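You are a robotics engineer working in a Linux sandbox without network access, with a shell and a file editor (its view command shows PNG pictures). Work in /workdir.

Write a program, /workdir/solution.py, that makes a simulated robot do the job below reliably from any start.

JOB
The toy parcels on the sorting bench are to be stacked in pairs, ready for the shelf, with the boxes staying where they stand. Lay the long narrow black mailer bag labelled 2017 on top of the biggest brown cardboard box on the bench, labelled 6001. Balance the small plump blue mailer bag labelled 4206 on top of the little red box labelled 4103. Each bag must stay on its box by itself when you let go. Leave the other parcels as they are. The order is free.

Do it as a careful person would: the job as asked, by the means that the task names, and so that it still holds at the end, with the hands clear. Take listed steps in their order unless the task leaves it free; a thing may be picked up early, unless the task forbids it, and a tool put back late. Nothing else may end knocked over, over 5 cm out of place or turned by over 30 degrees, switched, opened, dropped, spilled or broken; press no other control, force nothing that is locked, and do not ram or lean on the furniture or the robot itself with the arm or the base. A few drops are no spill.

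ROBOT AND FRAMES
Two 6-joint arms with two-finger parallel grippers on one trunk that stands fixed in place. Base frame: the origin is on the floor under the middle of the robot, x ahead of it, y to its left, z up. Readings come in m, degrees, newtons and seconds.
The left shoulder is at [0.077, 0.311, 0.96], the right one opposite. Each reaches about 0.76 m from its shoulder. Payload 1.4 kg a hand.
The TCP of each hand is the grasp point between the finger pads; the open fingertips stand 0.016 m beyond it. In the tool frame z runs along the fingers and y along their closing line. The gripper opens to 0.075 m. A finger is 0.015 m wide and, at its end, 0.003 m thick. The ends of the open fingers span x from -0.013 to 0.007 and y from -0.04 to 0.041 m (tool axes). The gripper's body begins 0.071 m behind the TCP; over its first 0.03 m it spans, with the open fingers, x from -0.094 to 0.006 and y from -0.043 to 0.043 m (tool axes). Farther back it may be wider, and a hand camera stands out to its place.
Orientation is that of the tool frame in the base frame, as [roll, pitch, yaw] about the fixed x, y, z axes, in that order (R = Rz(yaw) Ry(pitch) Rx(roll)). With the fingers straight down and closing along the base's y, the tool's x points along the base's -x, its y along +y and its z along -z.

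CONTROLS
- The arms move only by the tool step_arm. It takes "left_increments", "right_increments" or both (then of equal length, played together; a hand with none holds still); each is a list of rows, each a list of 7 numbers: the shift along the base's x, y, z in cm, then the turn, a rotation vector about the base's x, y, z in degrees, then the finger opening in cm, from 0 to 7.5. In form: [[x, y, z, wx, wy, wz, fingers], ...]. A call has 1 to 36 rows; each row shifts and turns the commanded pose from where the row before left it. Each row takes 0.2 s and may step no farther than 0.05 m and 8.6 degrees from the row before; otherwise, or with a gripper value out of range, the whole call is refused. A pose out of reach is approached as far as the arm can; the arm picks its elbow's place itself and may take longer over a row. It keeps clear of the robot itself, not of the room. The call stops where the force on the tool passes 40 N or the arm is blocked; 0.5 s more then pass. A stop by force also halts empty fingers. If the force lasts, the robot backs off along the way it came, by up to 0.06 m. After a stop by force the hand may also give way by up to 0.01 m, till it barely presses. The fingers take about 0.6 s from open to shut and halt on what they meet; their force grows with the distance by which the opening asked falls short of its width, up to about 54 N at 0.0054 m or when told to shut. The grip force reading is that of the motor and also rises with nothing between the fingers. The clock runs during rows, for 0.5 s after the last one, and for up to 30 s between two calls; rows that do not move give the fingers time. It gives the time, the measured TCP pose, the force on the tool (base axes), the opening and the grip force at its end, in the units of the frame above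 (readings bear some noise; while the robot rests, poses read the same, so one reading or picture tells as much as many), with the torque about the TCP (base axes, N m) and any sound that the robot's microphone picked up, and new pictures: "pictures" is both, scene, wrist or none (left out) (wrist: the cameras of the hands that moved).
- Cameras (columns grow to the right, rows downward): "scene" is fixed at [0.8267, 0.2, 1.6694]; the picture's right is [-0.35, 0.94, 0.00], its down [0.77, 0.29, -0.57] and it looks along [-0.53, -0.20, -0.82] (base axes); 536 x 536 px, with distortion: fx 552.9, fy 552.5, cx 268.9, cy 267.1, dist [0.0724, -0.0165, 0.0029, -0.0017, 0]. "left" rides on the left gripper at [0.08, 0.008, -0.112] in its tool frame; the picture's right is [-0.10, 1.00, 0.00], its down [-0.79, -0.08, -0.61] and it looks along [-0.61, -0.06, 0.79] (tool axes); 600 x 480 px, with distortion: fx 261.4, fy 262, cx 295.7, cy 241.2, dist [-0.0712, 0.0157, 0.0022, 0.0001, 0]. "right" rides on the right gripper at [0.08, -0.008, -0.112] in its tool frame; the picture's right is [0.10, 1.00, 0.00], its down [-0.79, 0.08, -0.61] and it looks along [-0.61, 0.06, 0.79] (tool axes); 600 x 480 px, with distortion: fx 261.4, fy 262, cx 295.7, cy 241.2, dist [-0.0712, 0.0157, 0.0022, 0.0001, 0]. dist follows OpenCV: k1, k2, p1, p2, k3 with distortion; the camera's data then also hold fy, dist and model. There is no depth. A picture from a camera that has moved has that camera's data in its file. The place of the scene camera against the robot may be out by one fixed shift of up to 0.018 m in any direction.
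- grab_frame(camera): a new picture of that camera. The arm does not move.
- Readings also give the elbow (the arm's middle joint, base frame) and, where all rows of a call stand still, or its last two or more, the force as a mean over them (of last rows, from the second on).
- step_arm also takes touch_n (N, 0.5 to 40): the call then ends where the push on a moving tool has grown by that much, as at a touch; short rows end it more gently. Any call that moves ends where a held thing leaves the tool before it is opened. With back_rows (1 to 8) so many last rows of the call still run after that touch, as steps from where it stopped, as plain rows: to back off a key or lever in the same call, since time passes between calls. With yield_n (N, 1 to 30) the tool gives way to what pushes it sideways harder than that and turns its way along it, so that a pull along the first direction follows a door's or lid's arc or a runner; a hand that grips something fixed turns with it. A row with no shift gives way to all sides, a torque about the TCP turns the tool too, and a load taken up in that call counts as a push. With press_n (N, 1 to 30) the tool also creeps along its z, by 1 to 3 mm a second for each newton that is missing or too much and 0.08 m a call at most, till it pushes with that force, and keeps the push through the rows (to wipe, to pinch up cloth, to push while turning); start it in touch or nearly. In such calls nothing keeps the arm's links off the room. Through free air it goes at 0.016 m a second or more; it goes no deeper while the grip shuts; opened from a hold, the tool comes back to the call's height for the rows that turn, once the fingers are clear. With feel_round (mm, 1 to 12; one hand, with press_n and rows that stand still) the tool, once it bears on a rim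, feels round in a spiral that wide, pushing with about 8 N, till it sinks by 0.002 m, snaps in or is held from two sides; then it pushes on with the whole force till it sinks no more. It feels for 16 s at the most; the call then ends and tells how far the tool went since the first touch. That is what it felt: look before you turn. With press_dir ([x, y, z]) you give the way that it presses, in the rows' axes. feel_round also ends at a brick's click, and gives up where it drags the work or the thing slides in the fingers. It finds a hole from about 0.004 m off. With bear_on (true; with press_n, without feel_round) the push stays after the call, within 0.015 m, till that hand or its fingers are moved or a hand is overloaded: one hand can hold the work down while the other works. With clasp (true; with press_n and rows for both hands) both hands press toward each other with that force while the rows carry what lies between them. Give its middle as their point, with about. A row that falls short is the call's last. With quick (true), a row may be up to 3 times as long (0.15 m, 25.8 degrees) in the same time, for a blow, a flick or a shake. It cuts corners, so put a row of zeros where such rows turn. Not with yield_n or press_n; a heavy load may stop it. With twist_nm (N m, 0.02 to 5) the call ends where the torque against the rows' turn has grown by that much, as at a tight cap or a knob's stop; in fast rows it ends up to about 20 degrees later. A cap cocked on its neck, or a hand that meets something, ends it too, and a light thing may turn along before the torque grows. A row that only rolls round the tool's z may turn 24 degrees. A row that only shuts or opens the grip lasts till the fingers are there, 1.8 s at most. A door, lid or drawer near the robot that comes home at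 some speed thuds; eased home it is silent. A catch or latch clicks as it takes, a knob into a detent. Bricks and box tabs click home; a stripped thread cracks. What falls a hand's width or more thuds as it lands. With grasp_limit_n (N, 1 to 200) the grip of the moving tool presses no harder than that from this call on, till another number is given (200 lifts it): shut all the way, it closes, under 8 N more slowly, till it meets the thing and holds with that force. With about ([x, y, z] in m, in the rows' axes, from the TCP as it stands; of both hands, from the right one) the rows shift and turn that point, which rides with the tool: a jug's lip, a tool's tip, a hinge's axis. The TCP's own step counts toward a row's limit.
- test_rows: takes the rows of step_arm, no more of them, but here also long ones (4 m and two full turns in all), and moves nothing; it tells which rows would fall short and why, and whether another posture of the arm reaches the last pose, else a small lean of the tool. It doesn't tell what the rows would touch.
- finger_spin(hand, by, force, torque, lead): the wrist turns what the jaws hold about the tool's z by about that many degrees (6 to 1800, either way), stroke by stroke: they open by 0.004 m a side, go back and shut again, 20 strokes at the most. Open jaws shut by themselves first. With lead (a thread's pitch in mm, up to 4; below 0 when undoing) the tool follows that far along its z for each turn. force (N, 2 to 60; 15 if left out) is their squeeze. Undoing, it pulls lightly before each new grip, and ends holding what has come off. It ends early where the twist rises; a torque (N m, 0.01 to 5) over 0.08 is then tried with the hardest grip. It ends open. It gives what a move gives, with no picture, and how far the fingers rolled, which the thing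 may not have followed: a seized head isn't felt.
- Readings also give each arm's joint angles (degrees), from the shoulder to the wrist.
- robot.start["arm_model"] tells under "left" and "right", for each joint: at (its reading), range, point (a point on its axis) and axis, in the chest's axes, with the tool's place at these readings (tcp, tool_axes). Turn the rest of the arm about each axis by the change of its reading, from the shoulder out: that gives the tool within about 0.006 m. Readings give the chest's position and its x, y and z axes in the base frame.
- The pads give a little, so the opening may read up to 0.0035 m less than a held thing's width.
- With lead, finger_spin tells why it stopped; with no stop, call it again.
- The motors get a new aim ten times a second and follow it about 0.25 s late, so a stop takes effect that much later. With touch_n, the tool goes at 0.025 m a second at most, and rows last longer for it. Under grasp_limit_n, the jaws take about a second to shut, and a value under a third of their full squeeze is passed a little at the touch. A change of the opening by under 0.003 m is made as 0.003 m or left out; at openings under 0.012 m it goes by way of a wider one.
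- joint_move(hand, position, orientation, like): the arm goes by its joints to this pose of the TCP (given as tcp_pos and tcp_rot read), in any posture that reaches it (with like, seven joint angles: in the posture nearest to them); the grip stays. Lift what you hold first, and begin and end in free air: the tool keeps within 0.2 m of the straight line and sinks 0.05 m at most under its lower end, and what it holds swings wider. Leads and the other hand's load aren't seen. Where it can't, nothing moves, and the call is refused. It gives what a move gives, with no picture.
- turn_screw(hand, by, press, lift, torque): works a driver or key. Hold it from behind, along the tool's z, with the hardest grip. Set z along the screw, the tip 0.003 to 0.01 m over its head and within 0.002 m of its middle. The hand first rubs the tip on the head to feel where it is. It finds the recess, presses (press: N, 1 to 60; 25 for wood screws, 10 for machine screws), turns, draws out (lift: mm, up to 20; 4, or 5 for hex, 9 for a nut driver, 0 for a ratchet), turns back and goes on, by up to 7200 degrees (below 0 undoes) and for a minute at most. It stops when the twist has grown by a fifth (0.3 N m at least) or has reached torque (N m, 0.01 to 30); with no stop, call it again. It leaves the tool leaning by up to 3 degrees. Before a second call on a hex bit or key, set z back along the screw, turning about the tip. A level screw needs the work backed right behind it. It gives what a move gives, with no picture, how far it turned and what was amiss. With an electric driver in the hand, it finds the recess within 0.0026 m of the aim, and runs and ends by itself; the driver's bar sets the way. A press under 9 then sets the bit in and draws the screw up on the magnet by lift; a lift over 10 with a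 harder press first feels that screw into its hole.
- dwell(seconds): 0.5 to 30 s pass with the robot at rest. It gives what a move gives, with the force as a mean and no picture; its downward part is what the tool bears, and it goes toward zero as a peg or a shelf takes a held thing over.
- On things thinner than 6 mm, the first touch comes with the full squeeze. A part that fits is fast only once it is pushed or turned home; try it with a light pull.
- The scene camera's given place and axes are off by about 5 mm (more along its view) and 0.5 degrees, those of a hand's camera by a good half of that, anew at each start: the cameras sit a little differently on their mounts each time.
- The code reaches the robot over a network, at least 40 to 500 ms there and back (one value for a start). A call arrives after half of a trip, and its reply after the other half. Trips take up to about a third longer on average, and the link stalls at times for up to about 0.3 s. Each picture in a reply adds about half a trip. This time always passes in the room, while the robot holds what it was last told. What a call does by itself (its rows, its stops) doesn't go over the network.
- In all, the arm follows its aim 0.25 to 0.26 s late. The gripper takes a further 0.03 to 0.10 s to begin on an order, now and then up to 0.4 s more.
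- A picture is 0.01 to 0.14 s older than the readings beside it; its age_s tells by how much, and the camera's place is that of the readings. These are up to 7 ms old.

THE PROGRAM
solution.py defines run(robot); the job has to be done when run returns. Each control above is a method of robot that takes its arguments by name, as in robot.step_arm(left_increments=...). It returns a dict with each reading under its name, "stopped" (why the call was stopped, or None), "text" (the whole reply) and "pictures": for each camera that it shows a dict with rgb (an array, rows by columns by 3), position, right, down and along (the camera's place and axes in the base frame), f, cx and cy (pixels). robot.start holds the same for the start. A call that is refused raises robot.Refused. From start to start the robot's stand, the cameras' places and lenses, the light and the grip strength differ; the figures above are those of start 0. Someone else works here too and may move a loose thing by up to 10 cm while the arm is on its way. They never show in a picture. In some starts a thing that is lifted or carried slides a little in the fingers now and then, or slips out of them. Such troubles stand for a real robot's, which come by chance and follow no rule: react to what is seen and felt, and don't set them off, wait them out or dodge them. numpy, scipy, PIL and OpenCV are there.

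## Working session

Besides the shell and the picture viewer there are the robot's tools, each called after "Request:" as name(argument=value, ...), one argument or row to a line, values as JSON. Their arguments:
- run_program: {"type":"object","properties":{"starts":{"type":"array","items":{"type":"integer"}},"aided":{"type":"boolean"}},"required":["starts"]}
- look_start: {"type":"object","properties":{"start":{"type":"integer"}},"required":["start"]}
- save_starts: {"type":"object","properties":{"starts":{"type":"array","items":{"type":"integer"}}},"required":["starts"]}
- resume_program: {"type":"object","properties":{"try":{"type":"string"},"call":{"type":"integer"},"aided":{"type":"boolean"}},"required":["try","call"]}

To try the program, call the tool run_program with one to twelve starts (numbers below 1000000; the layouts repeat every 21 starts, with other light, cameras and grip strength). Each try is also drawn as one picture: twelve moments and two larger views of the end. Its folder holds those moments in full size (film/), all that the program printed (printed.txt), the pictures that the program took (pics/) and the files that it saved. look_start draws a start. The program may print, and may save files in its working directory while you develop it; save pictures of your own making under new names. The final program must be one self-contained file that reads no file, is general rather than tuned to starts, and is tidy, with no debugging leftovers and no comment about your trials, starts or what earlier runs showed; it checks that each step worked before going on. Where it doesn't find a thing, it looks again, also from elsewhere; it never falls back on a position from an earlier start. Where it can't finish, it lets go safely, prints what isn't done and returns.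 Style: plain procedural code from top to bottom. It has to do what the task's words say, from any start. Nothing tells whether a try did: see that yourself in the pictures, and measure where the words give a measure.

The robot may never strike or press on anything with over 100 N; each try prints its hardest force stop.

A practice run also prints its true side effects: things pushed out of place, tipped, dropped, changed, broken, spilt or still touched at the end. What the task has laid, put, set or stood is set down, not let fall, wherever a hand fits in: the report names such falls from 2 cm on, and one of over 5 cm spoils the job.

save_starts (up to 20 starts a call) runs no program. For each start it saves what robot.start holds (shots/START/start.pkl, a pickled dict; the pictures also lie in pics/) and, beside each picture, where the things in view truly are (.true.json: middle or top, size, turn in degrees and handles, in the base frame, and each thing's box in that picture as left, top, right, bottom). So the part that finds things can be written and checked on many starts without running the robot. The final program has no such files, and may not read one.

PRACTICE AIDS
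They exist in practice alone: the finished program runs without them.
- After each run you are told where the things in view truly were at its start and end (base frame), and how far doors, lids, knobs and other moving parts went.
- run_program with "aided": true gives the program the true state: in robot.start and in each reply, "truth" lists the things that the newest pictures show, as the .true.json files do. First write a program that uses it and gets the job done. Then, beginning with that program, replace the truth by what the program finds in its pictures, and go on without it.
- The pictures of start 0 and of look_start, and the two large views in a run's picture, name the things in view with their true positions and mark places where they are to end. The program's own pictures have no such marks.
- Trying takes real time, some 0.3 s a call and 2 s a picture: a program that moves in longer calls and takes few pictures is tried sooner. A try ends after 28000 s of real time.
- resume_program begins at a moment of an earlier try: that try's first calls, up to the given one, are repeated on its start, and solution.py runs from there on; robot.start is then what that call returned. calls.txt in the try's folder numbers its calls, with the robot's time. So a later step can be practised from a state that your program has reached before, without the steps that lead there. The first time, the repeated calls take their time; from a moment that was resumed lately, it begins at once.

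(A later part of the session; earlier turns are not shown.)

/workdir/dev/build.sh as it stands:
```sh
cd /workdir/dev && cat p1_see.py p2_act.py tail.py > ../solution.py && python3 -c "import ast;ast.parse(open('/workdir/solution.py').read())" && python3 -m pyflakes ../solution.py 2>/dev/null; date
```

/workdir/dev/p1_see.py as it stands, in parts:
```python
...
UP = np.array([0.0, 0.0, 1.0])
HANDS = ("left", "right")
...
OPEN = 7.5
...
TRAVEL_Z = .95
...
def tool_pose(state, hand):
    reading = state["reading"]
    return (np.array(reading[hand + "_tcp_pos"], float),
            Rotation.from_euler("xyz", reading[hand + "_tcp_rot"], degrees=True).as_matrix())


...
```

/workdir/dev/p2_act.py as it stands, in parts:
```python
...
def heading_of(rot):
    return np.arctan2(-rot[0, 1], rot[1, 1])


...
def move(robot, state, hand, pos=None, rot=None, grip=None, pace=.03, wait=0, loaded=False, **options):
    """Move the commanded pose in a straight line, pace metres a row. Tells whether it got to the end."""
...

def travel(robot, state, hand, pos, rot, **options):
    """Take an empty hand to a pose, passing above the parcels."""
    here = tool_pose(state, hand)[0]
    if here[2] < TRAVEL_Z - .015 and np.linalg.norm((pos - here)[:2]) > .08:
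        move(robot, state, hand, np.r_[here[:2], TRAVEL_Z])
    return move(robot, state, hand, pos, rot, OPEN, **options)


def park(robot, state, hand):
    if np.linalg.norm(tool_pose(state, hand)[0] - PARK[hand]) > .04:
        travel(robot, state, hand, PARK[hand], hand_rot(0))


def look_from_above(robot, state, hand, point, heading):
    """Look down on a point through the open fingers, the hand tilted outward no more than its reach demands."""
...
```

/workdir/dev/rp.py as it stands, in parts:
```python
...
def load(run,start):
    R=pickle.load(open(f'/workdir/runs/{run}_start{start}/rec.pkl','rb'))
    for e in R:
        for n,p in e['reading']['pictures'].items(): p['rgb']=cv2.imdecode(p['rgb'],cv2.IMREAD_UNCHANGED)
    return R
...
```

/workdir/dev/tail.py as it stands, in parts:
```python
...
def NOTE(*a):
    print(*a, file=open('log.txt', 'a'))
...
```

```bash
cd /workdir/runs; cat 034_start30002/calls.txt | sed 's/ s step_arm//' | tr '\n' ';'; echo; python3 - <<'E'
import json,glob,os,re
for d in sorted(glob.glob('034_start*')):
    o=[]
    for f in sorted(glob.glob(d+'/pics/*_left.json')+glob.glob(d+'/pics/*_right.json'),key=os.path.basename):
        j=json.load(open(f)); p=j['position']; n=os.path.basename(f)
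        o.append(f"{int(n[:3])}{n[4]}({p[0]*100:.0f},{p[1]*100:.0f},{p[2]*100:.0f})")
    print(d[-5:],len(o),' '.join(o[2:-2]))
E
```

```text
1 4.9;2 7.6;3 9.6;4 11.6;5 13.5;6 14.3;7 15.6;8 16.4;9 17.8;10 18.9;11 20.9;12 22.3;13 25.1;14 26.9;15 27.7;16 28.4;17 29.8;18 31.2;19 32.6;20 34.2;21 35.0;22 36.9;23 41.3;24 44.2;25 47.1;26 49.2;27 51.2;28 53.4;29 54.4;30 56.4;31 57.8;32 58.8;33 60.2;34 62.8;35 64.1;36 64.9;37 66.8;38 69.2;39 71.0;40 73.1;41 74.6;42 75.4;43 77.0;44 78.4;45 80.8;46 82.8;47 86.4;48 88.4;49 89.2;50 90.0;51 91.5;52 92.9;53 94.3;54 96.0;55 96.8;56 97.9;57 102.9;58 104.5;
30000 23 1r(50,-42,108) 2r(51,-40,100) 4r(51,-39,93) 11r(52,-39,100) 12r(51,-24,101) 15r(51,-24,97) 21r(51,-24,103) 22r(47,-27,109) 25l(39,24,104) 26l(40,24,93) 28l(40,24,87) 39l(41,23,92) 40l(40,24,94) 42l(40,23,87) 54l(42,22,102) 55l(40,4,102) 58l(40,4,98) 64l(40,4,103) 65l(34,8,111)
30001 32 1r(47,-42,108) 2r(47,-40,100) 4r(47,-39,93) 14r(47,-39,100) 15r(47,-24,101) 18r(47,-23,97) 24r(47,-23,103) 25r(46,-25,109) 27l(37,24,105) 28l(36,23,94) 30l(37,23,88) 41l(37,23,94) 42l(36,23,94) 44l(36,24,88) 55l(38,23,104) 56l(38,23,104) 57l(36,24,108) 58l(38,24,104) 59l(39,24,94) 61l(39,23,88) 72l(40,23,93) 73l(39,24,94) 75l(40,23,88) 81l(41,24,104) 82l(36,3,103) 85l(36,3,100) 90l(36,3,106) 91l(30,8,111)
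30002 23 1r(49,-42,108) 2r(50,-40,100) 4r(50,-40,93) 13r(51,-40,100) 14r(51,-24,101) 17r(50,-25,98) 23r(50,-25,104) 24r(46,-28,110) 26l(39,23,104) 27l(40,23,92) 29l(40,23,87) 40l(42,23,92) 41l(40,24,92) 43l(40,23,87) 51l(42,24,101) 52l(40,4,101) 55l(40,3,98) 61l(40,3,104) 62l(40,3,102)
30003 23 1r(47,-42,108) 2r(48,-40,101) 4r(47,-39,93) 10r(48,-39,100) 11r(47,-23,101) 14r(47,-24,97) 20r(47,-23,104) 21r(45,-26,110) 23l(37,25,105) 24l(37,24,94) 26l(37,24,89) 38l(39,24,94) 39l(37,23,94) 41l(37,27,88) 51l(38,27,103) 52l(36,4,103) 55l(36,4,99) 61l(36,4,105) 62l(30,8,111)
30004 23 1r(47,-41,108) 2r(47,-39,101) 4r(47,-40,93) 12r(47,-40,100) 13r(46,-24,101) 16r(46,-24,97) 22r(46,-24,103) 23r(44,-27,110) 25l(36,24,105) 26l(35,23,94) 28l(36,23,88) 39l(36,23,93) 40l(35,23,94) 42l(35,23,88) 49l(36,24,104) 50l(36,4,103) 53l(36,4,99) 59l(36,4,106) 60l(29,9,112)
30005 25 1r(46,-42,108) 2r(46,-41,101) 3r(52,-46,108) 4r(54,-45,101) 6r(54,-44,93) 15r(54,-44,101) 16r(46,-25,99) 19r(46,-24,97) 25r(46,-24,103) 26r(44,-27,109) 29l(36,24,105) 30l(36,24,94) 32l(36,24,89) 43l(37,23,94) 44l(35,23,94) 46l(36,24,88) 55l(38,24,104) 59l(37,4,103) 62l(36,4,100) 68l(37,3,104) 69l(29,8,112)
30006 25 1r(47,-43,108) 2r(48,-40,100) 3r(50,-46,108) 4r(53,-44,100) 6r(52,-43,93) 13r(53,-44,100) 14r(47,-23,102) 17r(47,-23,97) 23r(47,-23,103) 24r(44,-27,110) 27l(37,24,105) 28l(36,24,94) 30l(37,23,89) 43l(37,24,94) 44l(36,23,94) 46l(36,24,88) 56l(38,24,103) 57l(37,4,104) 60l(36,4,100) 66l(37,3,106) 67l(29,8,112)
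30007 28 1r(47,-42,108) 2r(48,-40,101) 4r(48,-39,94) 11r(48,-40,100) 12r(47,-24,101) 15r(46,-24,97) 17r(48,-40,100) 18r(32,-22,101) 21r(31,-22,97) 27r(32,-22,103) 28r(30,-22,110) 30l(37,24,105) 31l(36,23,94) 33l(37,23,88) 45l(37,23,94) 54l(37,23,93) 55l(36,23,95) 56l(37,24,94) 58l(37,23,88) 66l(39,23,104) 67l(36,3,103) 70l(36,3,99) 75l(36,3,106) 76l(30,8,112)
30008 23 1r(46,-42,108) 2r(46,-40,100) 4r(46,-40,92) 12r(47,-40,100) 13r(47,-24,101) 16r(46,-24,97) 22r(46,-24,103) 23r(44,-27,109) 25l(37,24,104) 26l(37,24,94) 28l(37,24,89) 38l(38,24,95) 39l(37,24,94) 41l(37,24,88) 48l(38,24,104) 49l(37,5,103) 52l(37,4,100) 58l(39,3,105) 59l(32,7,108)
30009 25 2r(42,-38,108) 3r(42,-36,100) 4r(37,-40,107) 5r(35,-40,100) 7r(35,-40,92) 14r(35,-40,100) 15r(41,-20,101) 18r(41,-19,97) 24r(41,-18,103) 25r(39,-21,109) 27l(32,30,105) 28l(34,29,97) 30l(33,28,91) 43l(34,28,96) 44l(33,28,96) 46l(33,28,89) 58l(34,28,105) 59l(33,8,105) 62l(33,8,101) 68l(33,8,107) 69l(27,12,112)
30010 23 1r(50,-42,108) 2r(50,-39,101) 4r(51,-41,93) 12r(52,-41,100) 13r(50,-25,101) 16r(50,-25,97) 22r(50,-25,103) 23r(46,-27,110) 25l(39,24,104) 26l(39,24,93) 28l(40,23,87) 39l(42,23,93) 40l(39,24,94) 42l(40,21,87) 48l(41,21,103) 49l(40,4,101) 52l(39,4,98) 58l(39,4,104) 59l(33,8,111)
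30011 24 1r(46,-42,108) 2r(47,-40,100) 4r(47,-40,93) 13r(47,-40,100) 14r(47,-24,101) 17r(47,-24,97) 23r(47,-24,104) 24r(44,-27,110) 26l(36,24,105) 27l(35,24,94) 29l(36,23,88) 40l(37,23,94) 41l(35,23,94) 42l(35,24,93) 44l(36,24,88) 51l(37,24,104) 52l(36,4,103) 59l(36,4,99) 65l(35,4,105) 66l(29,8,112)
```

View /workdir/runs/034_start30002/film.png

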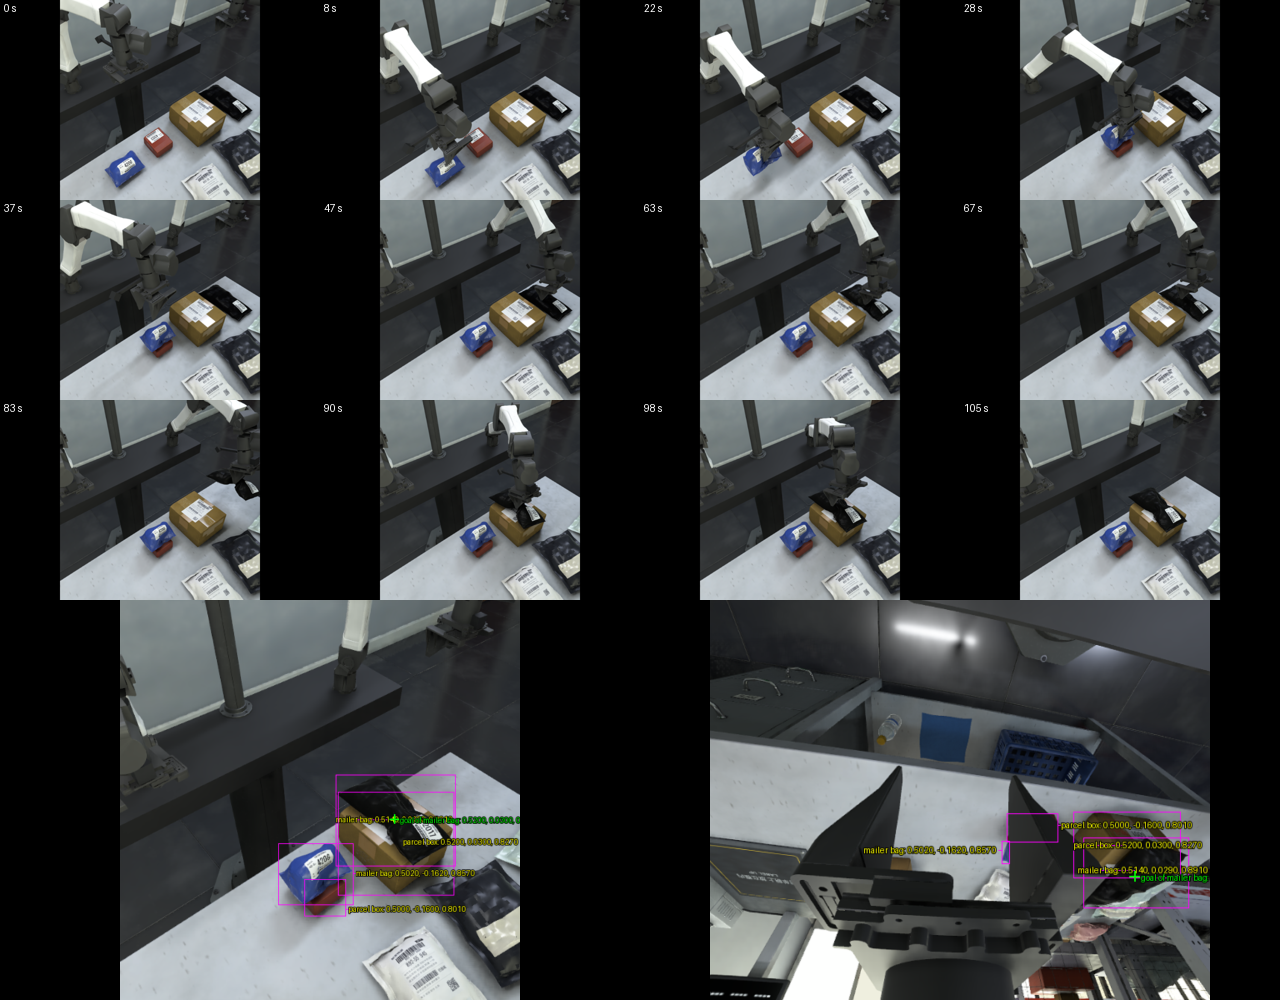

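```bash
cd /workdir/dev; cat > ../solution.py <<'E'
def run(robot):
    print(robot.start["text"][:1500])
    m = robot.start.get("arm_model")
    if m: print(m["left"]["range"])
E
python3 - <<'E'
import cv2,numpy as np
T=[]
for f in ('061_scene','062_scene','061_left','062_left'):
    im=cv2.imread(f'/workdir/runs/034_start30002/pics/{f}.png')
    if 'left' in f: im=im[::-1,::-1]
    im=(255*(cv2.resize(im,(500,460))/255.)**.7).astype(np.uint8); cv2.putText(im,f,(4,18),0,.6,(0,255,255),2); T.append(im)
cv2.imwrite('/workdir/pics/a.png',np.vstack([np.hstack(T[:2]),np.hstack(T[2:])]))
E
```

```text
(no output)
```

Request:
resume_program(
  try="034_start30002",
  call=56,
  aided=true,
)

```text
start 30002: the program ran to its end; ended at 98 s after 0 calls; force stops 1, the hardest at 40 N; side effects: none; picture: runs/035_start30002/film.png
truly, at the start (base frame, m): mailer bag middle [0.516, 0.226, 0.805], turned 0.0 degrees; parcel box middle [0.52, 0.03, 0.827], turned -90.0 degrees; mailer bag middle [0.51, -0.32, 0.821], turned -90.0 degrees; parcel box middle [0.5, -0.16, 0.801], turned -90.0 degrees
truly, at the end (base frame, m): mailer bag middle [0.514, 0.029, 0.891]; parcel box middle [0.52, 0.03, 0.827], turned -90.0 degrees; mailer bag middle [0.502, -0.162, 0.857]; parcel box middle [0.5, -0.16, 0.801], turned -90.0 degrees; mailer bag middle [0.761, 0.066, 0.809], turned -90.0 degrees; mailer bag middle [0.782, -0.139, 0.807], turned -90.0 degrees; mailer bag middle [0.765, 0.282, 0.801], turned -90.0 degrees
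clock: 97.9
left_tcp_pos: [0.5199, 0.0178, 0.9492]
left_tcp_rot: [-176.4, 24.4, -179.4]
left_wrist_force: [7.6, -6.1, 1.6]
left_ft_torque: [-0.02, 0.01, -0.01]
left_opening: 0.0746
left_finger_force: 0.1
left_joint angles: [32.2, 58.7, 0.0, 24.2, 74.4, 99.8, 30.1]
left_elbow: [0.2681, 0.169, 1.0972]
right_tcp_pos: [0.2618, -0.3612, 1.0098]
right_tcp_rot: [-179.8, -0.2, -179.6]
right_wrist_force: [0.1, 0.3, 0.9]
right_ft_torque: [-0.03, 0.01, 0.02]
right_opening: 0.0746
right_finger_force: 0.0
right_joint angles: [-13.7, -3.7, 0.0, 101.4, 82.4, 90.3, -14.1]
right_elbow: [0.063, -0.301, 1.223]
left joints allow a turn about the tool's z of: [10.0, -90.0]
chest position: [0.0, 0.0, 0.9602]
chest axes: [[1.0, 0.0, 0.0001], [0.0, 1.0, 0.0], [-0.0001, 0.0, 1.0]]
stops so far: 1, the hardest at 40 N
stopped in row 1 (left hand): the force on the tool passed its limit at 40 N (the readings are from after the stop); the commanded pose is now the measured one
[[-148.0, 173.0], [-88.0, 118.0], [0.0, 0.0], [2.0, 175.0], [-88.0, 88.0], [2.0, 178.0], [-118.0, 118.0]]
```

Request:
resume_program(
  try="034_start30002",
  call=55,
  aided=true,
)

```text
start 30002: the program ran to its end; ended at 97 s after 0 calls; force stops 0; side effects: none; picture: runs/036_start30002/film.png
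truly, at the start (base frame, m): mailer bag middle [0.516, 0.226, 0.805], turned 0.0 degrees; parcel box middle [0.52, 0.03, 0.827], turned -90.0 degrees; mailer bag middle [0.51, -0.32, 0.821], turned -90.0 degrees; parcel box middle [0.5, -0.16, 0.801], turned -90.0 degrees
truly, at the end (base frame, m): mailer bag middle [0.514, 0.029, 0.891]; parcel box middle [0.52, 0.03, 0.827], turned -90.0 degrees; mailer bag middle [0.502, -0.162, 0.857]; parcel box middle [0.5, -0.16, 0.801], turned -90.0 degrees; mailer bag middle [0.761, 0.066, 0.809], turned -90.0 degrees; mailer bag middle [0.782, -0.139, 0.807], turned -90.0 degrees; mailer bag middle [0.765, 0.282, 0.801], turned -90.0 degrees
clock: 96.8
left_tcp_pos: [0.5251, 0.0147, 0.9759]
left_tcp_rot: [-173.9, 27.7, -178.2]
left_wrist_force: [-10.7, 5.7, -5.0]
left_mean force: [-7.11, 4.61, -2.91]
left_ft_torque: [-0.25, -0.41, 0.02]
left_opening: 0.0547
left_finger_force: 0.1
left_joint angles: [32.2, 57.4, 0.0, 21.4, 74.6, 99.8, 30.1]
left_elbow: [0.2651, 0.1709, 1.1021]
right_tcp_pos: [0.2617, -0.3613, 1.0097]
right_tcp_rot: [-179.8, -0.2, -179.6]
right_wrist_force: [-0.4, 0.5, 0.4]
right_mean force: [0.08, 0.01, -0.01]
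right_ft_torque: [0.0, 0.01, -0.04]
right_opening: 0.0746
right_finger_force: 0.1
right_joint angles: [-13.7, -3.7, 0.0, 101.4, 82.4, 90.3, -14.1]
right_elbow: [0.0629, -0.301, 1.2233]
left joints allow a turn about the tool's z of: [0.0, -90.0]
chest position: [0.0001, 0.0, 0.9602]
chest axes: [[1.0, 0.0, 0.0], [0.0, 1.0, 0.0], [0.0, 0.0, 1.0]]
[[-148.0, 173.0], [-88.0, 118.0], [0.0, 0.0], [2.0, 175.0], [-88.0, 88.0], [2.0, 178.0], [-118.0, 118.0]]
```

```bash
cp /workdir/dev/sol_final2.py /workdir/solution.py
```

```text
(no output)
```

View /workdir/pics/a.png

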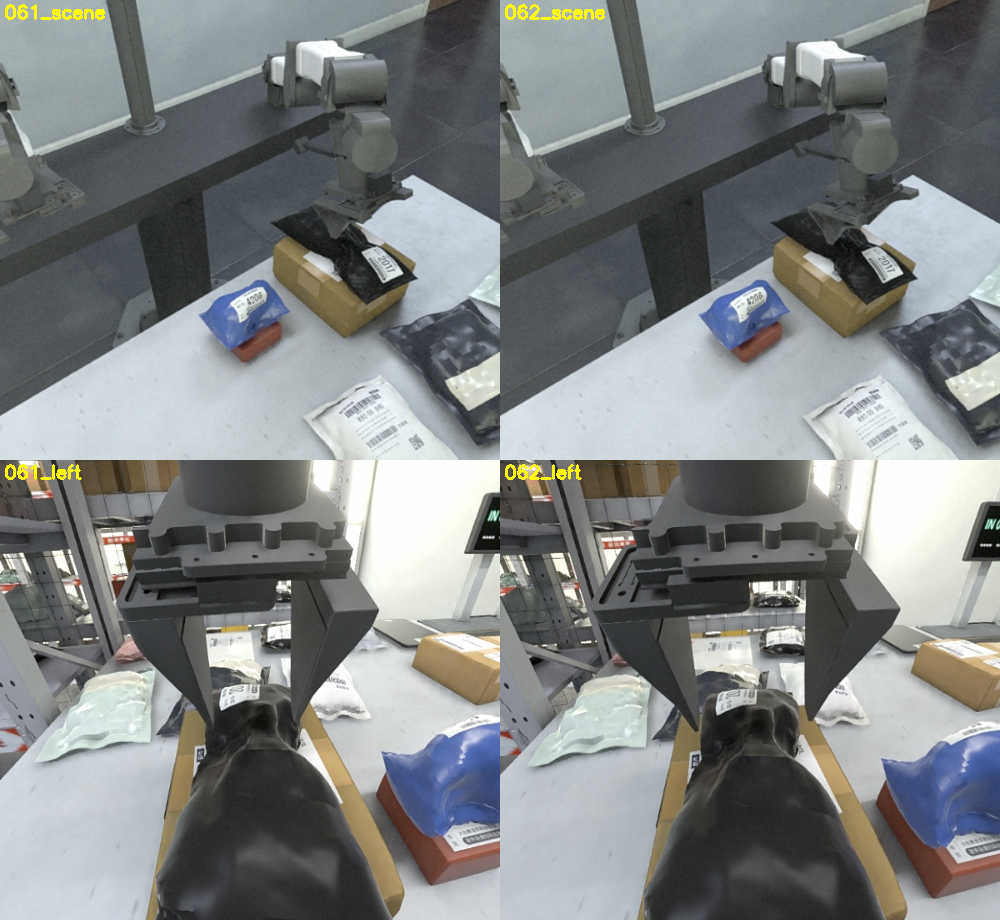

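```bash
cd /workdir/dev; python3 - <<'E'
s=open('p2_act.py').read()
a=s.index('def travel('); b=s.index('def park(')
s=s[:a]+'''def travel(robot, state, hand, pos, rot, **options):
    """Take an empty hand to a pose, passing above the parcels. If it is stopped on the way, try once more slowly."""
    for pace in (.03, .01):
        here = tool_pose(state, hand)[0]
        if here[2] < TRAVEL_Z - .015 and np.linalg.norm((pos - here)[:2]) > .08:
            move(robot, state, hand, np.r_[here[:2], TRAVEL_Z], pace=pace)
        move(robot, state, hand, pos, rot, OPEN, pace, **options)
        if not state["reading"]["stopped"]:
            break


'''+s[b:]
open('p2_act.py','w').write(s)
E
grep -n "travel(" p2_act.py; cat > e16.py <<'E'

def run(robot):
    S = robot.start
    state = {"reading": S, "arms": S["arm_model"], "grip": dict.fromkeys(HANDS, OPEN),
             "fix": dict.fromkeys(("scene", *HANDS), np.zeros(6)), "scene prior": (np.zeros(6), [.012] * 3 + [.01] * 3),
             "things": {}, "last seen": {}, "set down": set(), "edge": .38}
    state["aim"] = {hand: tool_pose(state, hand) for hand in HANDS}
    p, R = tool_pose(state, 'left')
    look_from_above(robot, state, 'left', p - UP * .08, heading_of(R))
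    print(state['reading']['left_joint angles'])
    park(robot, state, 'left')
    print(open('log.txt').read())
E
cat p1_see.py p2_act.py tail.py e16.py > ../solution.py
python3 - <<'E'
import cv2,numpy as np
T=[]
for s,ks,h in (('30001',(44,55,56,58),'left'),('30007',(12,15,17,21),'right'),('30007',(33,45,54,55),'left')):
    row=[]
    for k in ks:
        im=cv2.imread(f'/workdir/runs/034_start{s}/pics/{k:03d}_{h}.png')[::-1,::-1]
        im=(255*(cv2.resize(im,(340,272))/255.)**.7).astype(np.uint8); cv2.putText(im,f'{s} {k}',(4,18),0,.6,(0,255,255),2); row.append(im)
    T.append(np.hstack(row))
cv2.imwrite('/workdir/pics/a.png',np.vstack(T))
E
```

```text
143:def travel(robot, state, hand, pos, rot, **options):
156:        travel(robot, state, hand, PARK[hand], hand_rot(0))
168:    travel(robot, state, hand, pos, rot, wait=1, pictures="both")
355:    travel(robot, state, hand, spot + UP * .15, steered(state, hand, rot))
```

Request:
resume_program(
  try="034_start30002",
  call=55,
  aided=true,
)

```text
start 30002: the program ran to its end; ended at 103 s after 2 calls; force stops 0; side effects: none; picture: runs/037_start30002/film.png
truly, at the start (base frame, m): mailer bag middle [0.516, 0.226, 0.805], turned 0.0 degrees; parcel box middle [0.52, 0.03, 0.827], turned -90.0 degrees; mailer bag middle [0.51, -0.32, 0.821], turned -90.0 degrees; parcel box middle [0.5, -0.16, 0.801], turned -90.0 degrees
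truly, at the end (base frame, m): mailer bag middle [0.514, 0.029, 0.891]; parcel box middle [0.52, 0.03, 0.827], turned -90.0 degrees; mailer bag middle [0.502, -0.162, 0.857]; parcel box middle [0.5, -0.16, 0.801], turned -90.0 degrees
[30.1, 34.2, 0.0, 48.1, 78.2, 90.0, 28.2]
  l t=98.5 p=[0.436 0.058 1.032] e=[ -9.   6. -14.] Fz=6.3 o=0.0746 gf=0.1  
LOOK0  brown 0.32 [515,26,756] 180 | blue 1.36 [490,-165,794] 91 | black 0.96 [510,24,858] 173 {'l': [-1.0, -5.0, -2.0], 'r': [0.0, 0.0, 0.0]}
  l t=102.9 p=[0.25  0.448 1.006] e=[-10.   8.  -4.] Fz=1.5 o=0.0746 gf=0.0
```

View /workdir/pics/a.png

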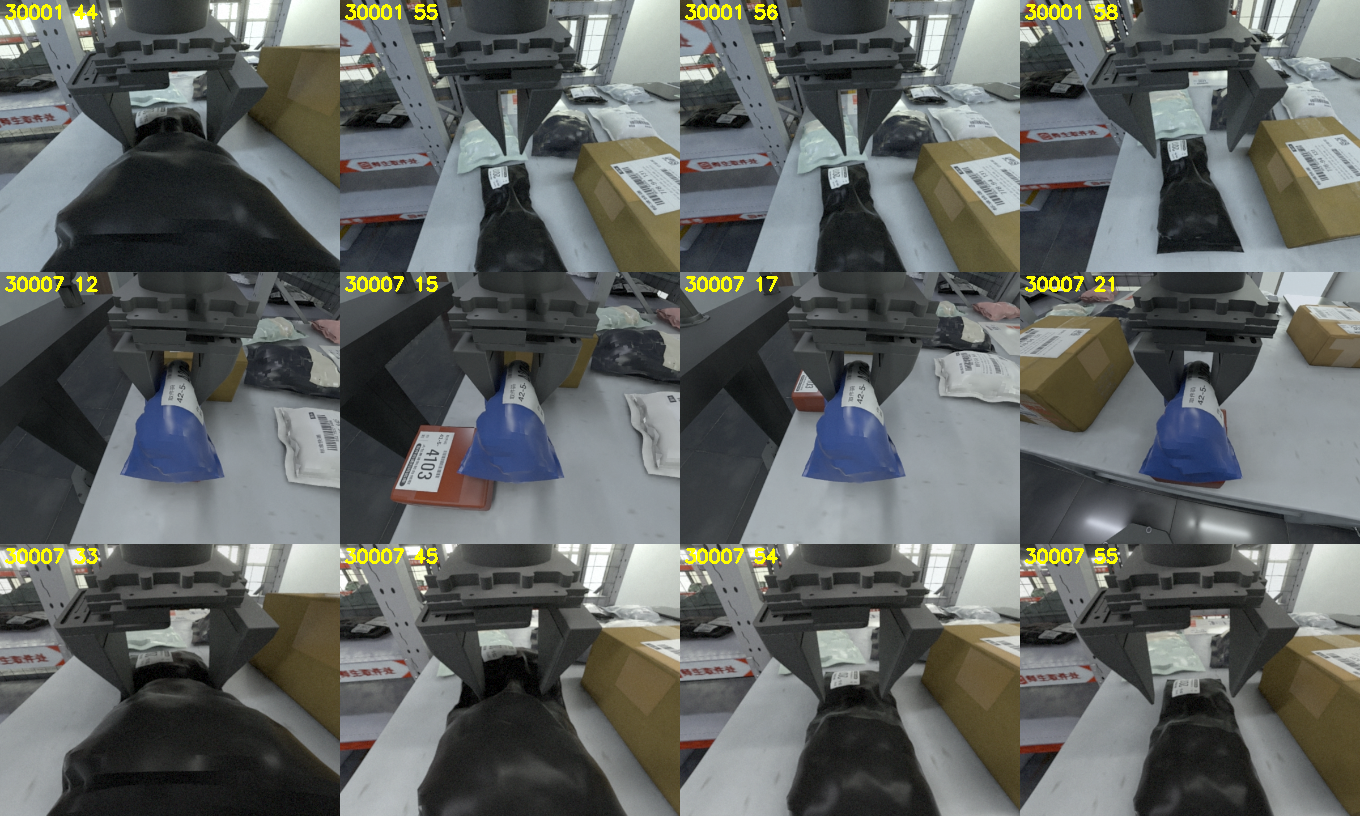

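```bash
cd /workdir/dev; cat p1_see.py p2_act.py > ../solution.py; cp ../solution.py sol_final3.py; diff sol_final2.py sol_final3.py; awk 'length>120' ../solution.py; grep -c "pickle\|truth\|NOTE\|open(" ../solution.py
```

```text
553,557c553,560
<     """Take an empty hand to a pose, passing above the parcels."""
<     here = tool_pose(state, hand)[0]
<     if here[2] < TRAVEL_Z - .015 and np.linalg.norm((pos - here)[:2]) > .08:
<         move(robot, state, hand, np.r_[here[:2], TRAVEL_Z])
<     return move(robot, state, hand, pos, rot, OPEN, **options)
---
>     """Take an empty hand to a pose, passing above the parcels. If it is stopped on the way, try once more slowly."""
>     for pace in (.03, .01):
>         here = tool_pose(state, hand)[0]
>         if here[2] < TRAVEL_Z - .015 and np.linalg.norm((pos - here)[:2]) > .08:
>             move(robot, state, hand, np.r_[here[:2], TRAVEL_Z], pace=pace)
>         move(robot, state, hand, pos, rot, OPEN, pace, **options)
>         if not state["reading"]["stopped"]:
>             break
0
```

Request:
run_program(
  starts=[70002,70003,70004,70005,70006,70007,70008,70009,70014,70015,70017,70020],
)

```text
start 70002: the program ran to its end; ended at 118 s after 57 calls; force stops 0; side effects: none; picture: runs/038_start70002/film.png
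truly, at the start (base frame, m): mailer bag middle [0.416, 0.276, 0.805], turned 0.0 degrees; parcel box middle [0.42, 0.08, 0.827], turned -90.0 degrees; mailer bag middle [0.41, -0.27, 0.821], turned -90.0 degrees; parcel box middle [0.4, -0.11, 0.801], turned -90.0 degrees; mailer bag middle [0.682, -0.089, 0.807], turned -90.0 degrees
truly, at the end (base frame, m): mailer bag middle [0.416, 0.078, 0.891]; parcel box middle [0.42, 0.08, 0.827], turned -90.0 degrees; mailer bag middle [0.409, -0.106, 0.856]; parcel box middle [0.4, -0.11, 0.801], turned -90.0 degrees; parcel box middle [0.65, -0.425, 0.815], turned -84.0 degrees
The blue bag 4206 lies on the red box 4103, 0.6 cm from its middle.
The black bag 2017 lies on the brown box 6001, 0.4 cm from its middle.

start 70003: the program ran to its end; ended at 106 s after 60 calls; force stops 0; side effects: none; picture: runs/038_start70003/film.png
truly, at the start (base frame, m): mailer bag middle [0.516, 0.226, 0.805], turned 0.0 degrees; parcel box middle [0.52, 0.03, 0.827], turned -90.0 degrees; mailer bag middle [0.51, -0.32, 0.821], turned -90.0 degrees; parcel box middle [0.5, -0.16, 0.801], turned -90.0 degrees
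truly, at the end (base frame, m): mailer bag middle [0.507, 0.028, 0.892]; parcel box middle [0.52, 0.03, 0.827], turned -90.0 degrees; mailer bag middle [0.501, -0.157, 0.856]; parcel box middle [0.5, -0.16, 0.801], turned -90.0 degrees
The blue bag 4206 lies on the red box 4103, 0.2 cm from its middle.
The black bag 2017 lies on the brown box 6001, 1.2 cm from its middle.

start 70004: the program ran to its end; ended at 124 s after 62 calls; force stops 0; side effects: none; picture: runs/038_start70004/film.png
truly, at the start (base frame, m): mailer bag middle [0.466, 0.226, 0.805], turned 0.0 degrees; parcel box middle [0.47, 0.03, 0.827], turned -90.0 degrees; mailer bag middle [0.46, -0.32, 0.821], turned -90.0 degrees; parcel box middle [0.45, -0.16, 0.801], turned -90.0 degrees
truly, at the end (base frame, m): mailer bag middle [0.453, 0.019, 0.891]; parcel box middle [0.47, 0.03, 0.827], turned -90.0 degrees; mailer bag middle [0.45, -0.148, 0.856]; parcel box middle [0.45, -0.16, 0.801], turned -90.0 degrees
The blue bag 4206 lies on the red box 4103, 0.9 cm from its middle.
The black bag 2017 lies on the brown box 6001, 1.9 cm from its middle.

start 70005: the program ran to its end; ended at 108 s after 59 calls; force stops 0; side effects: none; picture: runs/038_start70005/film.png
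truly, at the start (base frame, m): mailer bag middle [0.516, 0.226, 0.805], turned 0.0 degrees; parcel box middle [0.52, 0.03, 0.827], turned -90.0 degrees; mailer bag middle [0.51, -0.32, 0.821], turned -90.0 degrees; parcel box middle [0.5, -0.16, 0.801], turned -90.0 degrees
truly, at the end (base frame, m): mailer bag middle [0.513, 0.026, 0.891]; parcel box middle [0.52, 0.03, 0.827], turned -90.0 degrees; mailer bag middle [0.504, -0.154, 0.857]; parcel box middle [0.5, -0.16, 0.801], turned -90.0 degrees
The blue bag 4206 lies on the red box 4103, 0.5 cm from its middle.
The black bag 2017 lies on the brown box 6001, 0.6 cm from its middle.

start 70006: the program ran to its end; ended at 144 s after 61 calls; force stops 0; side effects: none; picture: runs/038_start70006/film.png
truly, at the start (base frame, m): mailer bag middle [0.466, 0.226, 0.805], turned 0.0 degrees; parcel box middle [0.47, 0.03, 0.827], turned -90.0 degrees; mailer bag middle [0.46, -0.32, 0.821], turned -90.0 degrees; parcel box middle [0.45, -0.16, 0.801], turned -90.0 degrees
truly, at the end (base frame, m): mailer bag middle [0.473, 0.021, 0.891]; parcel box middle [0.47, 0.03, 0.827], turned -90.0 degrees; mailer bag middle [0.449, -0.159, 0.857]; parcel box middle [0.45, -0.16, 0.801], turned -90.0 degrees
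The blue bag 4206 lies on the red box 4103, 0.3 cm from its middle.
The black bag 2017 lies on the brown box 6001, 0.7 cm from its middle.

start 70007: the program ran to its end; ended at 112 s after 60 calls; force stops 0; side effects: none; picture: runs/038_start70007/film.png
truly, at the start (base frame, m): mailer bag middle [0.516, 0.226, 0.805], turned 0.0 degrees; parcel box middle [0.52, 0.03, 0.827], turned -90.0 degrees; mailer bag middle [0.51, -0.32, 0.821], turned -90.0 degrees; parcel box middle [0.5, -0.16, 0.801], turned -90.0 degrees
truly, at the end (base frame, m): mailer bag middle [0.515, 0.031, 0.892]; parcel box middle [0.52, 0.03, 0.827], turned -90.0 degrees; mailer bag middle [0.501, -0.156, 0.856]; parcel box middle [0.5, -0.16, 0.801], turned -90.0 degrees
The blue bag 4206 lies on the red box 4103, 0.5 cm from its middle.
The black bag 2017 lies on the brown box 6001, 0.5 cm from its middle.

start 70008: the program ran to its end; ended at 104 s after 59 calls; force stops 0; side effects: none; picture: runs/038_start70008/film.png
truly, at the start (base frame, m): mailer bag middle [0.466, 0.226, 0.805], turned 0.0 degrees; parcel box middle [0.47, 0.03, 0.827], turned -90.0 degrees; mailer bag middle [0.46, -0.32, 0.821], turned -90.0 degrees; parcel box middle [0.45, -0.16, 0.801], turned -90.0 degrees
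truly, at the end (base frame, m): mailer bag middle [0.47, 0.026, 0.891]; parcel box middle [0.47, 0.03, 0.827], turned -90.0 degrees; mailer bag middle [0.448, -0.161, 0.856]; parcel box middle [0.45, -0.16, 0.801], turned -90.0 degrees
The blue bag 4206 lies on the red box 4103, 0.4 cm from its middle.
The black bag 2017 lies on the brown box 6001, 0.2 cm from its middle.

start 70009: the program ran to its end; ended at 111 s after 57 calls; force stops 0; side effects: none; picture: runs/038_start70009/film.png
truly, at the start (base frame, m): mailer bag middle [0.466, 0.226, 0.805], turned 0.0 degrees; parcel box middle [0.47, 0.03, 0.827], turned -90.0 degrees; mailer bag middle [0.46, -0.32, 0.821], turned -90.0 degrees; parcel box middle [0.45, -0.16, 0.801], turned -90.0 degrees
truly, at the end (base frame, m): mailer bag middle [0.466, 0.026, 0.891]; parcel box middle [0.47, 0.03, 0.827], turned -90.0 degrees; mailer bag middle [0.448, -0.165, 0.856]; parcel box middle [0.45, -0.16, 0.801], turned -90.0 degrees
The blue bag 4206 lies on the red box 4103, 0.7 cm from its middle.
The black bag 2017 lies on the brown box 6001, 0.5 cm from its middle.

start 70014: the program ran to its end; ended at 127 s after 63 calls; force stops 0; side effects: none; picture: runs/038_start70014/film.png
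truly, at the start (base frame, m): mailer bag middle [0.416, 0.276, 0.805], turned 0.0 degrees; parcel box middle [0.42, 0.08, 0.827], turned -90.0 degrees; mailer bag middle [0.41, -0.27, 0.821], turned -90.0 degrees; parcel box middle [0.4, -0.11, 0.801], turned -90.0 degrees; mailer bag middle [0.682, -0.089, 0.807], turned -90.0 degrees
truly, at the end (base frame, m): mailer bag middle [0.413, 0.071, 0.891]; parcel box middle [0.42, 0.08, 0.827], turned -90.0 degrees; mailer bag middle [0.414, -0.105, 0.856]; parcel box middle [0.4, -0.11, 0.801], turned -90.0 degrees; parcel box middle [0.65, -0.425, 0.815], turned -84.0 degrees
The blue bag 4206 lies on the red box 4103, 1.1 cm from its middle.
The black bag 2017 lies on the brown box 6001, 1.1 cm from its middle.

start 70015: the program ran to its end; ended at 251 s after 127 calls; force stops 0; side effects: none; picture: runs/038_start70015/film.png
truly, at the start (base frame, m): mailer bag middle [0.516, 0.226, 0.805], turned 0.0 degrees; parcel box middle [0.52, 0.03, 0.827], turned -90.0 degrees; mailer bag middle [0.51, -0.32, 0.821], turned -90.0 degrees; parcel box middle [0.5, -0.16, 0.801], turned -90.0 degrees
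truly, at the end (base frame, m): mailer bag middle [0.533, 0.065, 0.902]; parcel box middle [0.52, 0.03, 0.827], turned -90.0 degrees; mailer bag middle [0.498, -0.16, 0.855]; parcel box middle [0.5, -0.16, 0.801], turned -90.0 degrees
The blue bag 4206 lies on the red box 4103, 0.3 cm from its middle.
The black bag 2017 lies on the brown box 6001, 2.9 cm from its middle.

start 70017: the program ran to its end; ended at 109 s after 62 calls; force stops 0; side effects: none; picture: runs/038_start70017/film.png
truly, at the start (base frame, m): mailer bag middle [0.416, 0.276, 0.805], turned 0.0 degrees; parcel box middle [0.42, 0.08, 0.827], turned -90.0 degrees; mailer bag middle [0.41, -0.27, 0.821], turned -90.0 degrees; parcel box middle [0.4, -0.11, 0.801], turned -90.0 degrees; mailer bag middle [0.682, -0.089, 0.807], turned -90.0 degrees
truly, at the end (base frame, m): mailer bag middle [0.414, 0.077, 0.891]; parcel box middle [0.42, 0.08, 0.827], turned -90.0 degrees; mailer bag middle [0.4, -0.11, 0.856]; parcel box middle [0.4, -0.11, 0.801], turned -90.0 degrees; parcel box middle [0.65, -0.425, 0.815], turned -84.0 degrees
The blue bag 4206 lies on the red box 4103, 0.3 cm from its middle.
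The black bag 2017 lies on the brown box 6001, 0.6 cm from its middle.

start 70020: the program ran to its end; ended at 136 s after 62 calls; force stops 0; side effects: none; picture: runs/038_start70020/film.png
truly, at the start (base frame, m): mailer bag middle [0.416, 0.276, 0.805], turned 0.0 degrees; parcel box middle [0.42, 0.08, 0.827], turned -90.0 degrees; mailer bag middle [0.41, -0.27, 0.821], turned -90.0 degrees; parcel box middle [0.4, -0.11, 0.801], turned -90.0 degrees; mailer bag middle [0.682, -0.089, 0.807], turned -90.0 degrees
truly, at the end (base frame, m): mailer bag middle [0.423, 0.086, 0.891]; parcel box middle [0.42, 0.08, 0.827], turned -90.0 degrees; mailer bag middle [0.405, -0.11, 0.856]; parcel box middle [0.4, -0.11, 0.801], turned -90.0 degrees; parcel box middle [0.65, -0.425, 0.815], turned -84.0 degrees
The blue bag 4206 lies on the red box 4103, 0.2 cm from its middle.
The black bag 2017 lies on the brown box 6001, 0.5 cm from its middle.
```

```bash
cd /workdir/runs; python3 - <<'E'
import json,glob,os,re
for d in sorted(glob.glob('038_start*')):
    o=[]
    for f in sorted(glob.glob(d+'/pics/*_left.json')+glob.glob(d+'/pics/*_right.json'),key=os.path.basename):
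        j=json.load(open(f)); p=j['position']; n=os.path.basename(f)
        o.append(f"{int(n[:3])}{n[4]}({p[1]*100:.0f},{p[2]*100:.0f})")
    print(d[-5:],len(o),' '.join(o[2:-2]))
E
```

```text
70002 23 1r(-38,108) 2r(-35,101) 4r(-35,93) 11r(-35,100) 12r(-19,101) 15r(-19,97) 21r(-18,103) 22r(-21,109) 24l(29,105) 25l(29,97) 27l(29,90) 41l(28,96) 42l(28,97) 44l(28,91) 51l(28,106) 52l(9,106) 55l(9,101) 61l(9,108) 62l(11,113)
70003 23 1r(-43,108) 2r(-41,99) 4r(-41,92) 12r(-41,99) 13r(-25,100) 16r(-25,96) 22r(-25,103) 23r(-27,110) 25l(24,104) 26l(25,92) 28l(24,87) 40l(23,92) 41l(24,92) 43l(20,87) 54l(20,102) 55l(4,102) 58l(4,98) 64l(4,103) 65l(9,111)
70004 25 1r(-42,108) 2r(-40,100) 4r(-40,93) 12r(-40,100) 13r(-24,101) 16r(-24,97) 22r(-24,103) 23r(-26,110) 25l(24,105) 26l(23,94) 28l(23,88) 40l(23,94) 41l(23,94) 43l(25,88) 53l(25,104) 54l(25,104) 56l(19,104) 57l(3,103) 60l(3,100) 66l(3,105) 67l(8,111)
70005 26 1r(-42,108) 2r(-40,101) 3r(-46,107) 4r(-46,101) 6r(-46,93) 13r(-46,100) 14r(-23,101) 15r(-24,99) 18r(-24,97) 24r(-24,103) 25r(-27,109) 27l(24,104) 28l(24,92) 30l(23,86) 41l(23,92) 42l(24,93) 44l(23,86) 52l(23,102) 53l(4,101) 56l(3,98) 62l(4,102) 63l(8,111)
70006 23 1r(-43,108) 2r(-40,100) 4r(-40,93) 13r(-40,100) 14r(-24,101) 19r(-24,97) 25r(-24,103) 26r(-26,109) 29l(24,105) 30l(23,94) 32l(23,88) 45l(23,94) 46l(23,94) 48l(22,88) 59l(22,104) 60l(4,103) 63l(3,99) 69l(3,105) 70l(7,112)
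70007 23 1r(-42,109) 2r(-40,101) 4r(-40,93) 12r(-40,100) 13r(-24,102) 16r(-24,97) 22r(-24,103) 23r(-27,109) 25l(24,104) 26l(23,92) 28l(23,87) 39l(24,92) 40l(25,92) 42l(24,86) 51l(23,102) 52l(4,101) 58l(4,98) 64l(3,103) 65l(9,111)
70008 23 1r(-41,108) 2r(-39,100) 4r(-39,93) 11r(-39,100) 12r(-23,101) 15r(-23,97) 21r(-23,103) 22r(-25,109) 24l(25,105) 25l(24,94) 27l(24,89) 40l(24,94) 41l(23,94) 43l(23,88) 52l(23,105) 53l(4,103) 56l(4,100) 62l(4,105) 63l(8,111)
70009 23 1r(-41,108) 2r(-39,101) 4r(-39,93) 11r(-39,100) 12r(-24,101) 15r(-24,97) 21r(-24,104) 22r(-27,109) 24l(23,105) 25l(23,94) 27l(23,88) 41l(22,94) 42l(23,94) 44l(22,88) 51l(23,104) 52l(4,103) 55l(4,99) 61l(4,106) 62l(8,112)
70014 27 1r(-37,108) 2r(-35,100) 3r(-42,108) 4r(-45,108) 5r(-44,100) 7r(-43,93) 17r(-43,100) 20r(-19,101) 21r(-18,101) 24r(-18,97) 30r(-18,104) 31r(-21,110) 33l(29,105) 34l(29,97) 36l(28,90) 48l(28,96) 49l(28,96) 51l(28,90) 57l(29,106) 58l(9,105) 61l(9,101) 67l(9,107) 68l(11,113)
70015 56 1r(-43,108) 2r(-40,101) 4r(-40,93) 11r(-40,100) 12r(-24,101) 15r(-24,97) 21r(-24,103) 22r(-27,109) 24l(24,104) 25l(23,91) 27l(23,86) 33l(23,93) 34l(24,107) 35l(24,104) 36l(24,91) 38l(23,86) 44l(23,93) 45l(24,107) 46l(24,104) 47l(24,91) 49l(23,86) 55l(23,93) 56l(24,107) 57l(24,104) 58l(23,92) 60l(23,86) 66l(23,93) 67l(24,107) 69l(45,112) 69r(-37,112) 70l(24,104) 71l(23,91) 73l(23,86) 83l(24,92) 84l(24,92) 86l(24,87) 93l(24,102) 94l(3,101) 95l(3,101) 96l(6,105) 97l(25,103) 98l(25,92) 100l(25,87) 111l(25,93) 112l(25,93) 114l(25,87) 120l(24,102) 124l(4,100) 127l(3,97) 132l(3,103) 133l(8,111) 134l(20,110)
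70017 23 1r(-37,108) 2r(-35,101) 4r(-35,93) 15r(-35,100) 16r(-19,101) 19r(-18,97) 25r(-18,104) 26r(-21,110) 28l(29,105) 29l(29,97) 31l(28,91) 43l(28,96) 44l(28,97) 46l(28,90) 57l(28,106) 58l(8,105) 61l(9,102) 67l(9,108) 68l(12,112)
70020 24 2r(-38,108) 3r(-35,100) 5r(-35,93) 13r(-35,100) 14r(-19,101) 17r(-19,97) 23r(-19,103) 24r(-22,109) 26l(28,105) 27l(28,97) 29l(28,91) 40l(28,96) 41l(27,96) 42l(29,96) 44l(29,90) 56l(29,106) 57l(9,105) 60l(8,101) 66l(8,107) 67l(11,112)
```

```bash
cd /workdir/dev; sh build.sh; python3 - <<'E'
import cv2,numpy as np
T=[]
for ks in ((25,27,38,73),(93,94,96,114),(124,127,132,133)):
    row=[]
    for k in ks:
        im=cv2.imread(f'/workdir/runs/038_start70015/pics/{k:03d}_left.png')[::-1,::-1]
        im=(255*(cv2.resize(im,(340,272))/255.)**.7).astype(np.uint8); cv2.putText(im,f'{k}',(4,18),0,.6,(0,255,255),2); row.append(im)
    T.append(np.hstack(row))
row=[]
for k in (25,27,133,135):
    im=cv2.imread(f'/workdir/runs/038_start70015/pics/{k:03d}_scene.png')
    im=(255*(cv2.resize(im,(340,340))/255.)**.7).astype(np.uint8); cv2.putText(im,f'{k}',(4,18),0,.6,(0,255,255),2); row.append(im)
T.append(np.hstack(row))
cv2.imwrite('/workdir/pics/a.png',np.vstack(T))
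E
```

```text
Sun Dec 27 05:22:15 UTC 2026[ WARN:0@0.184] global loadsave.cpp:275 findDecoder imread_('/workdir/runs/038_start70015/pics/135_scene.png'): can't open/read file: check file path/integrity
Traceback (most recent call last):
  File "<stdin>", line 12, in <module>
cv2.error: OpenCV(4.12.0) /io/opencv/modules/imgproc/src/resize.cpp:4208: error: (-215:Assertion failed) !ssize.empty() in function 'resize'
```

View /workdir/pics/a.png

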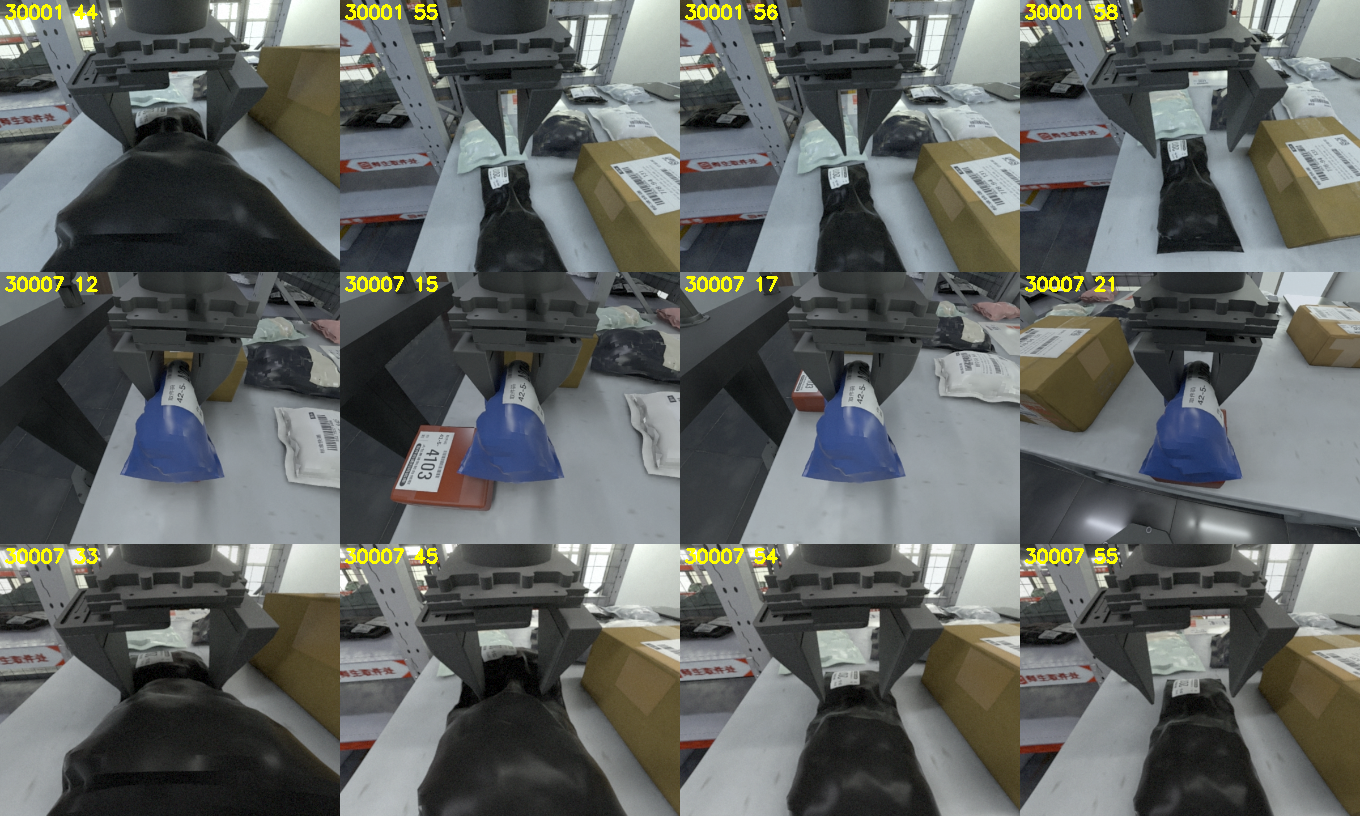

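Request:
run_program(
  starts=[70015],
  aided=true,
)

```text
start 70015: the program ran to its end; ended at 116 s after 61 calls; force stops 0; side effects: none; picture: runs/039_start70015/film.png
truly, at the start (base frame, m): mailer bag middle [0.516, 0.226, 0.805], turned 0.0 degrees; parcel box middle [0.52, 0.03, 0.827], turned -90.0 degrees; mailer bag middle [0.51, -0.32, 0.821], turned -90.0 degrees; parcel box middle [0.5, -0.16, 0.801], turned -90.0 degrees
truly, at the end (base frame, m): mailer bag middle [0.515, 0.031, 0.891]; parcel box middle [0.52, 0.03, 0.827], turned -90.0 degrees; mailer bag middle [0.503, -0.167, 0.855]; parcel box middle [0.5, -0.16, 0.801], turned -90.0 degrees
The blue bag 4206 lies on the red box 4103, 0.8 cm from its middle.
The black bag 2017 lies on the brown box 6001, 0.3 cm from its middle.
```

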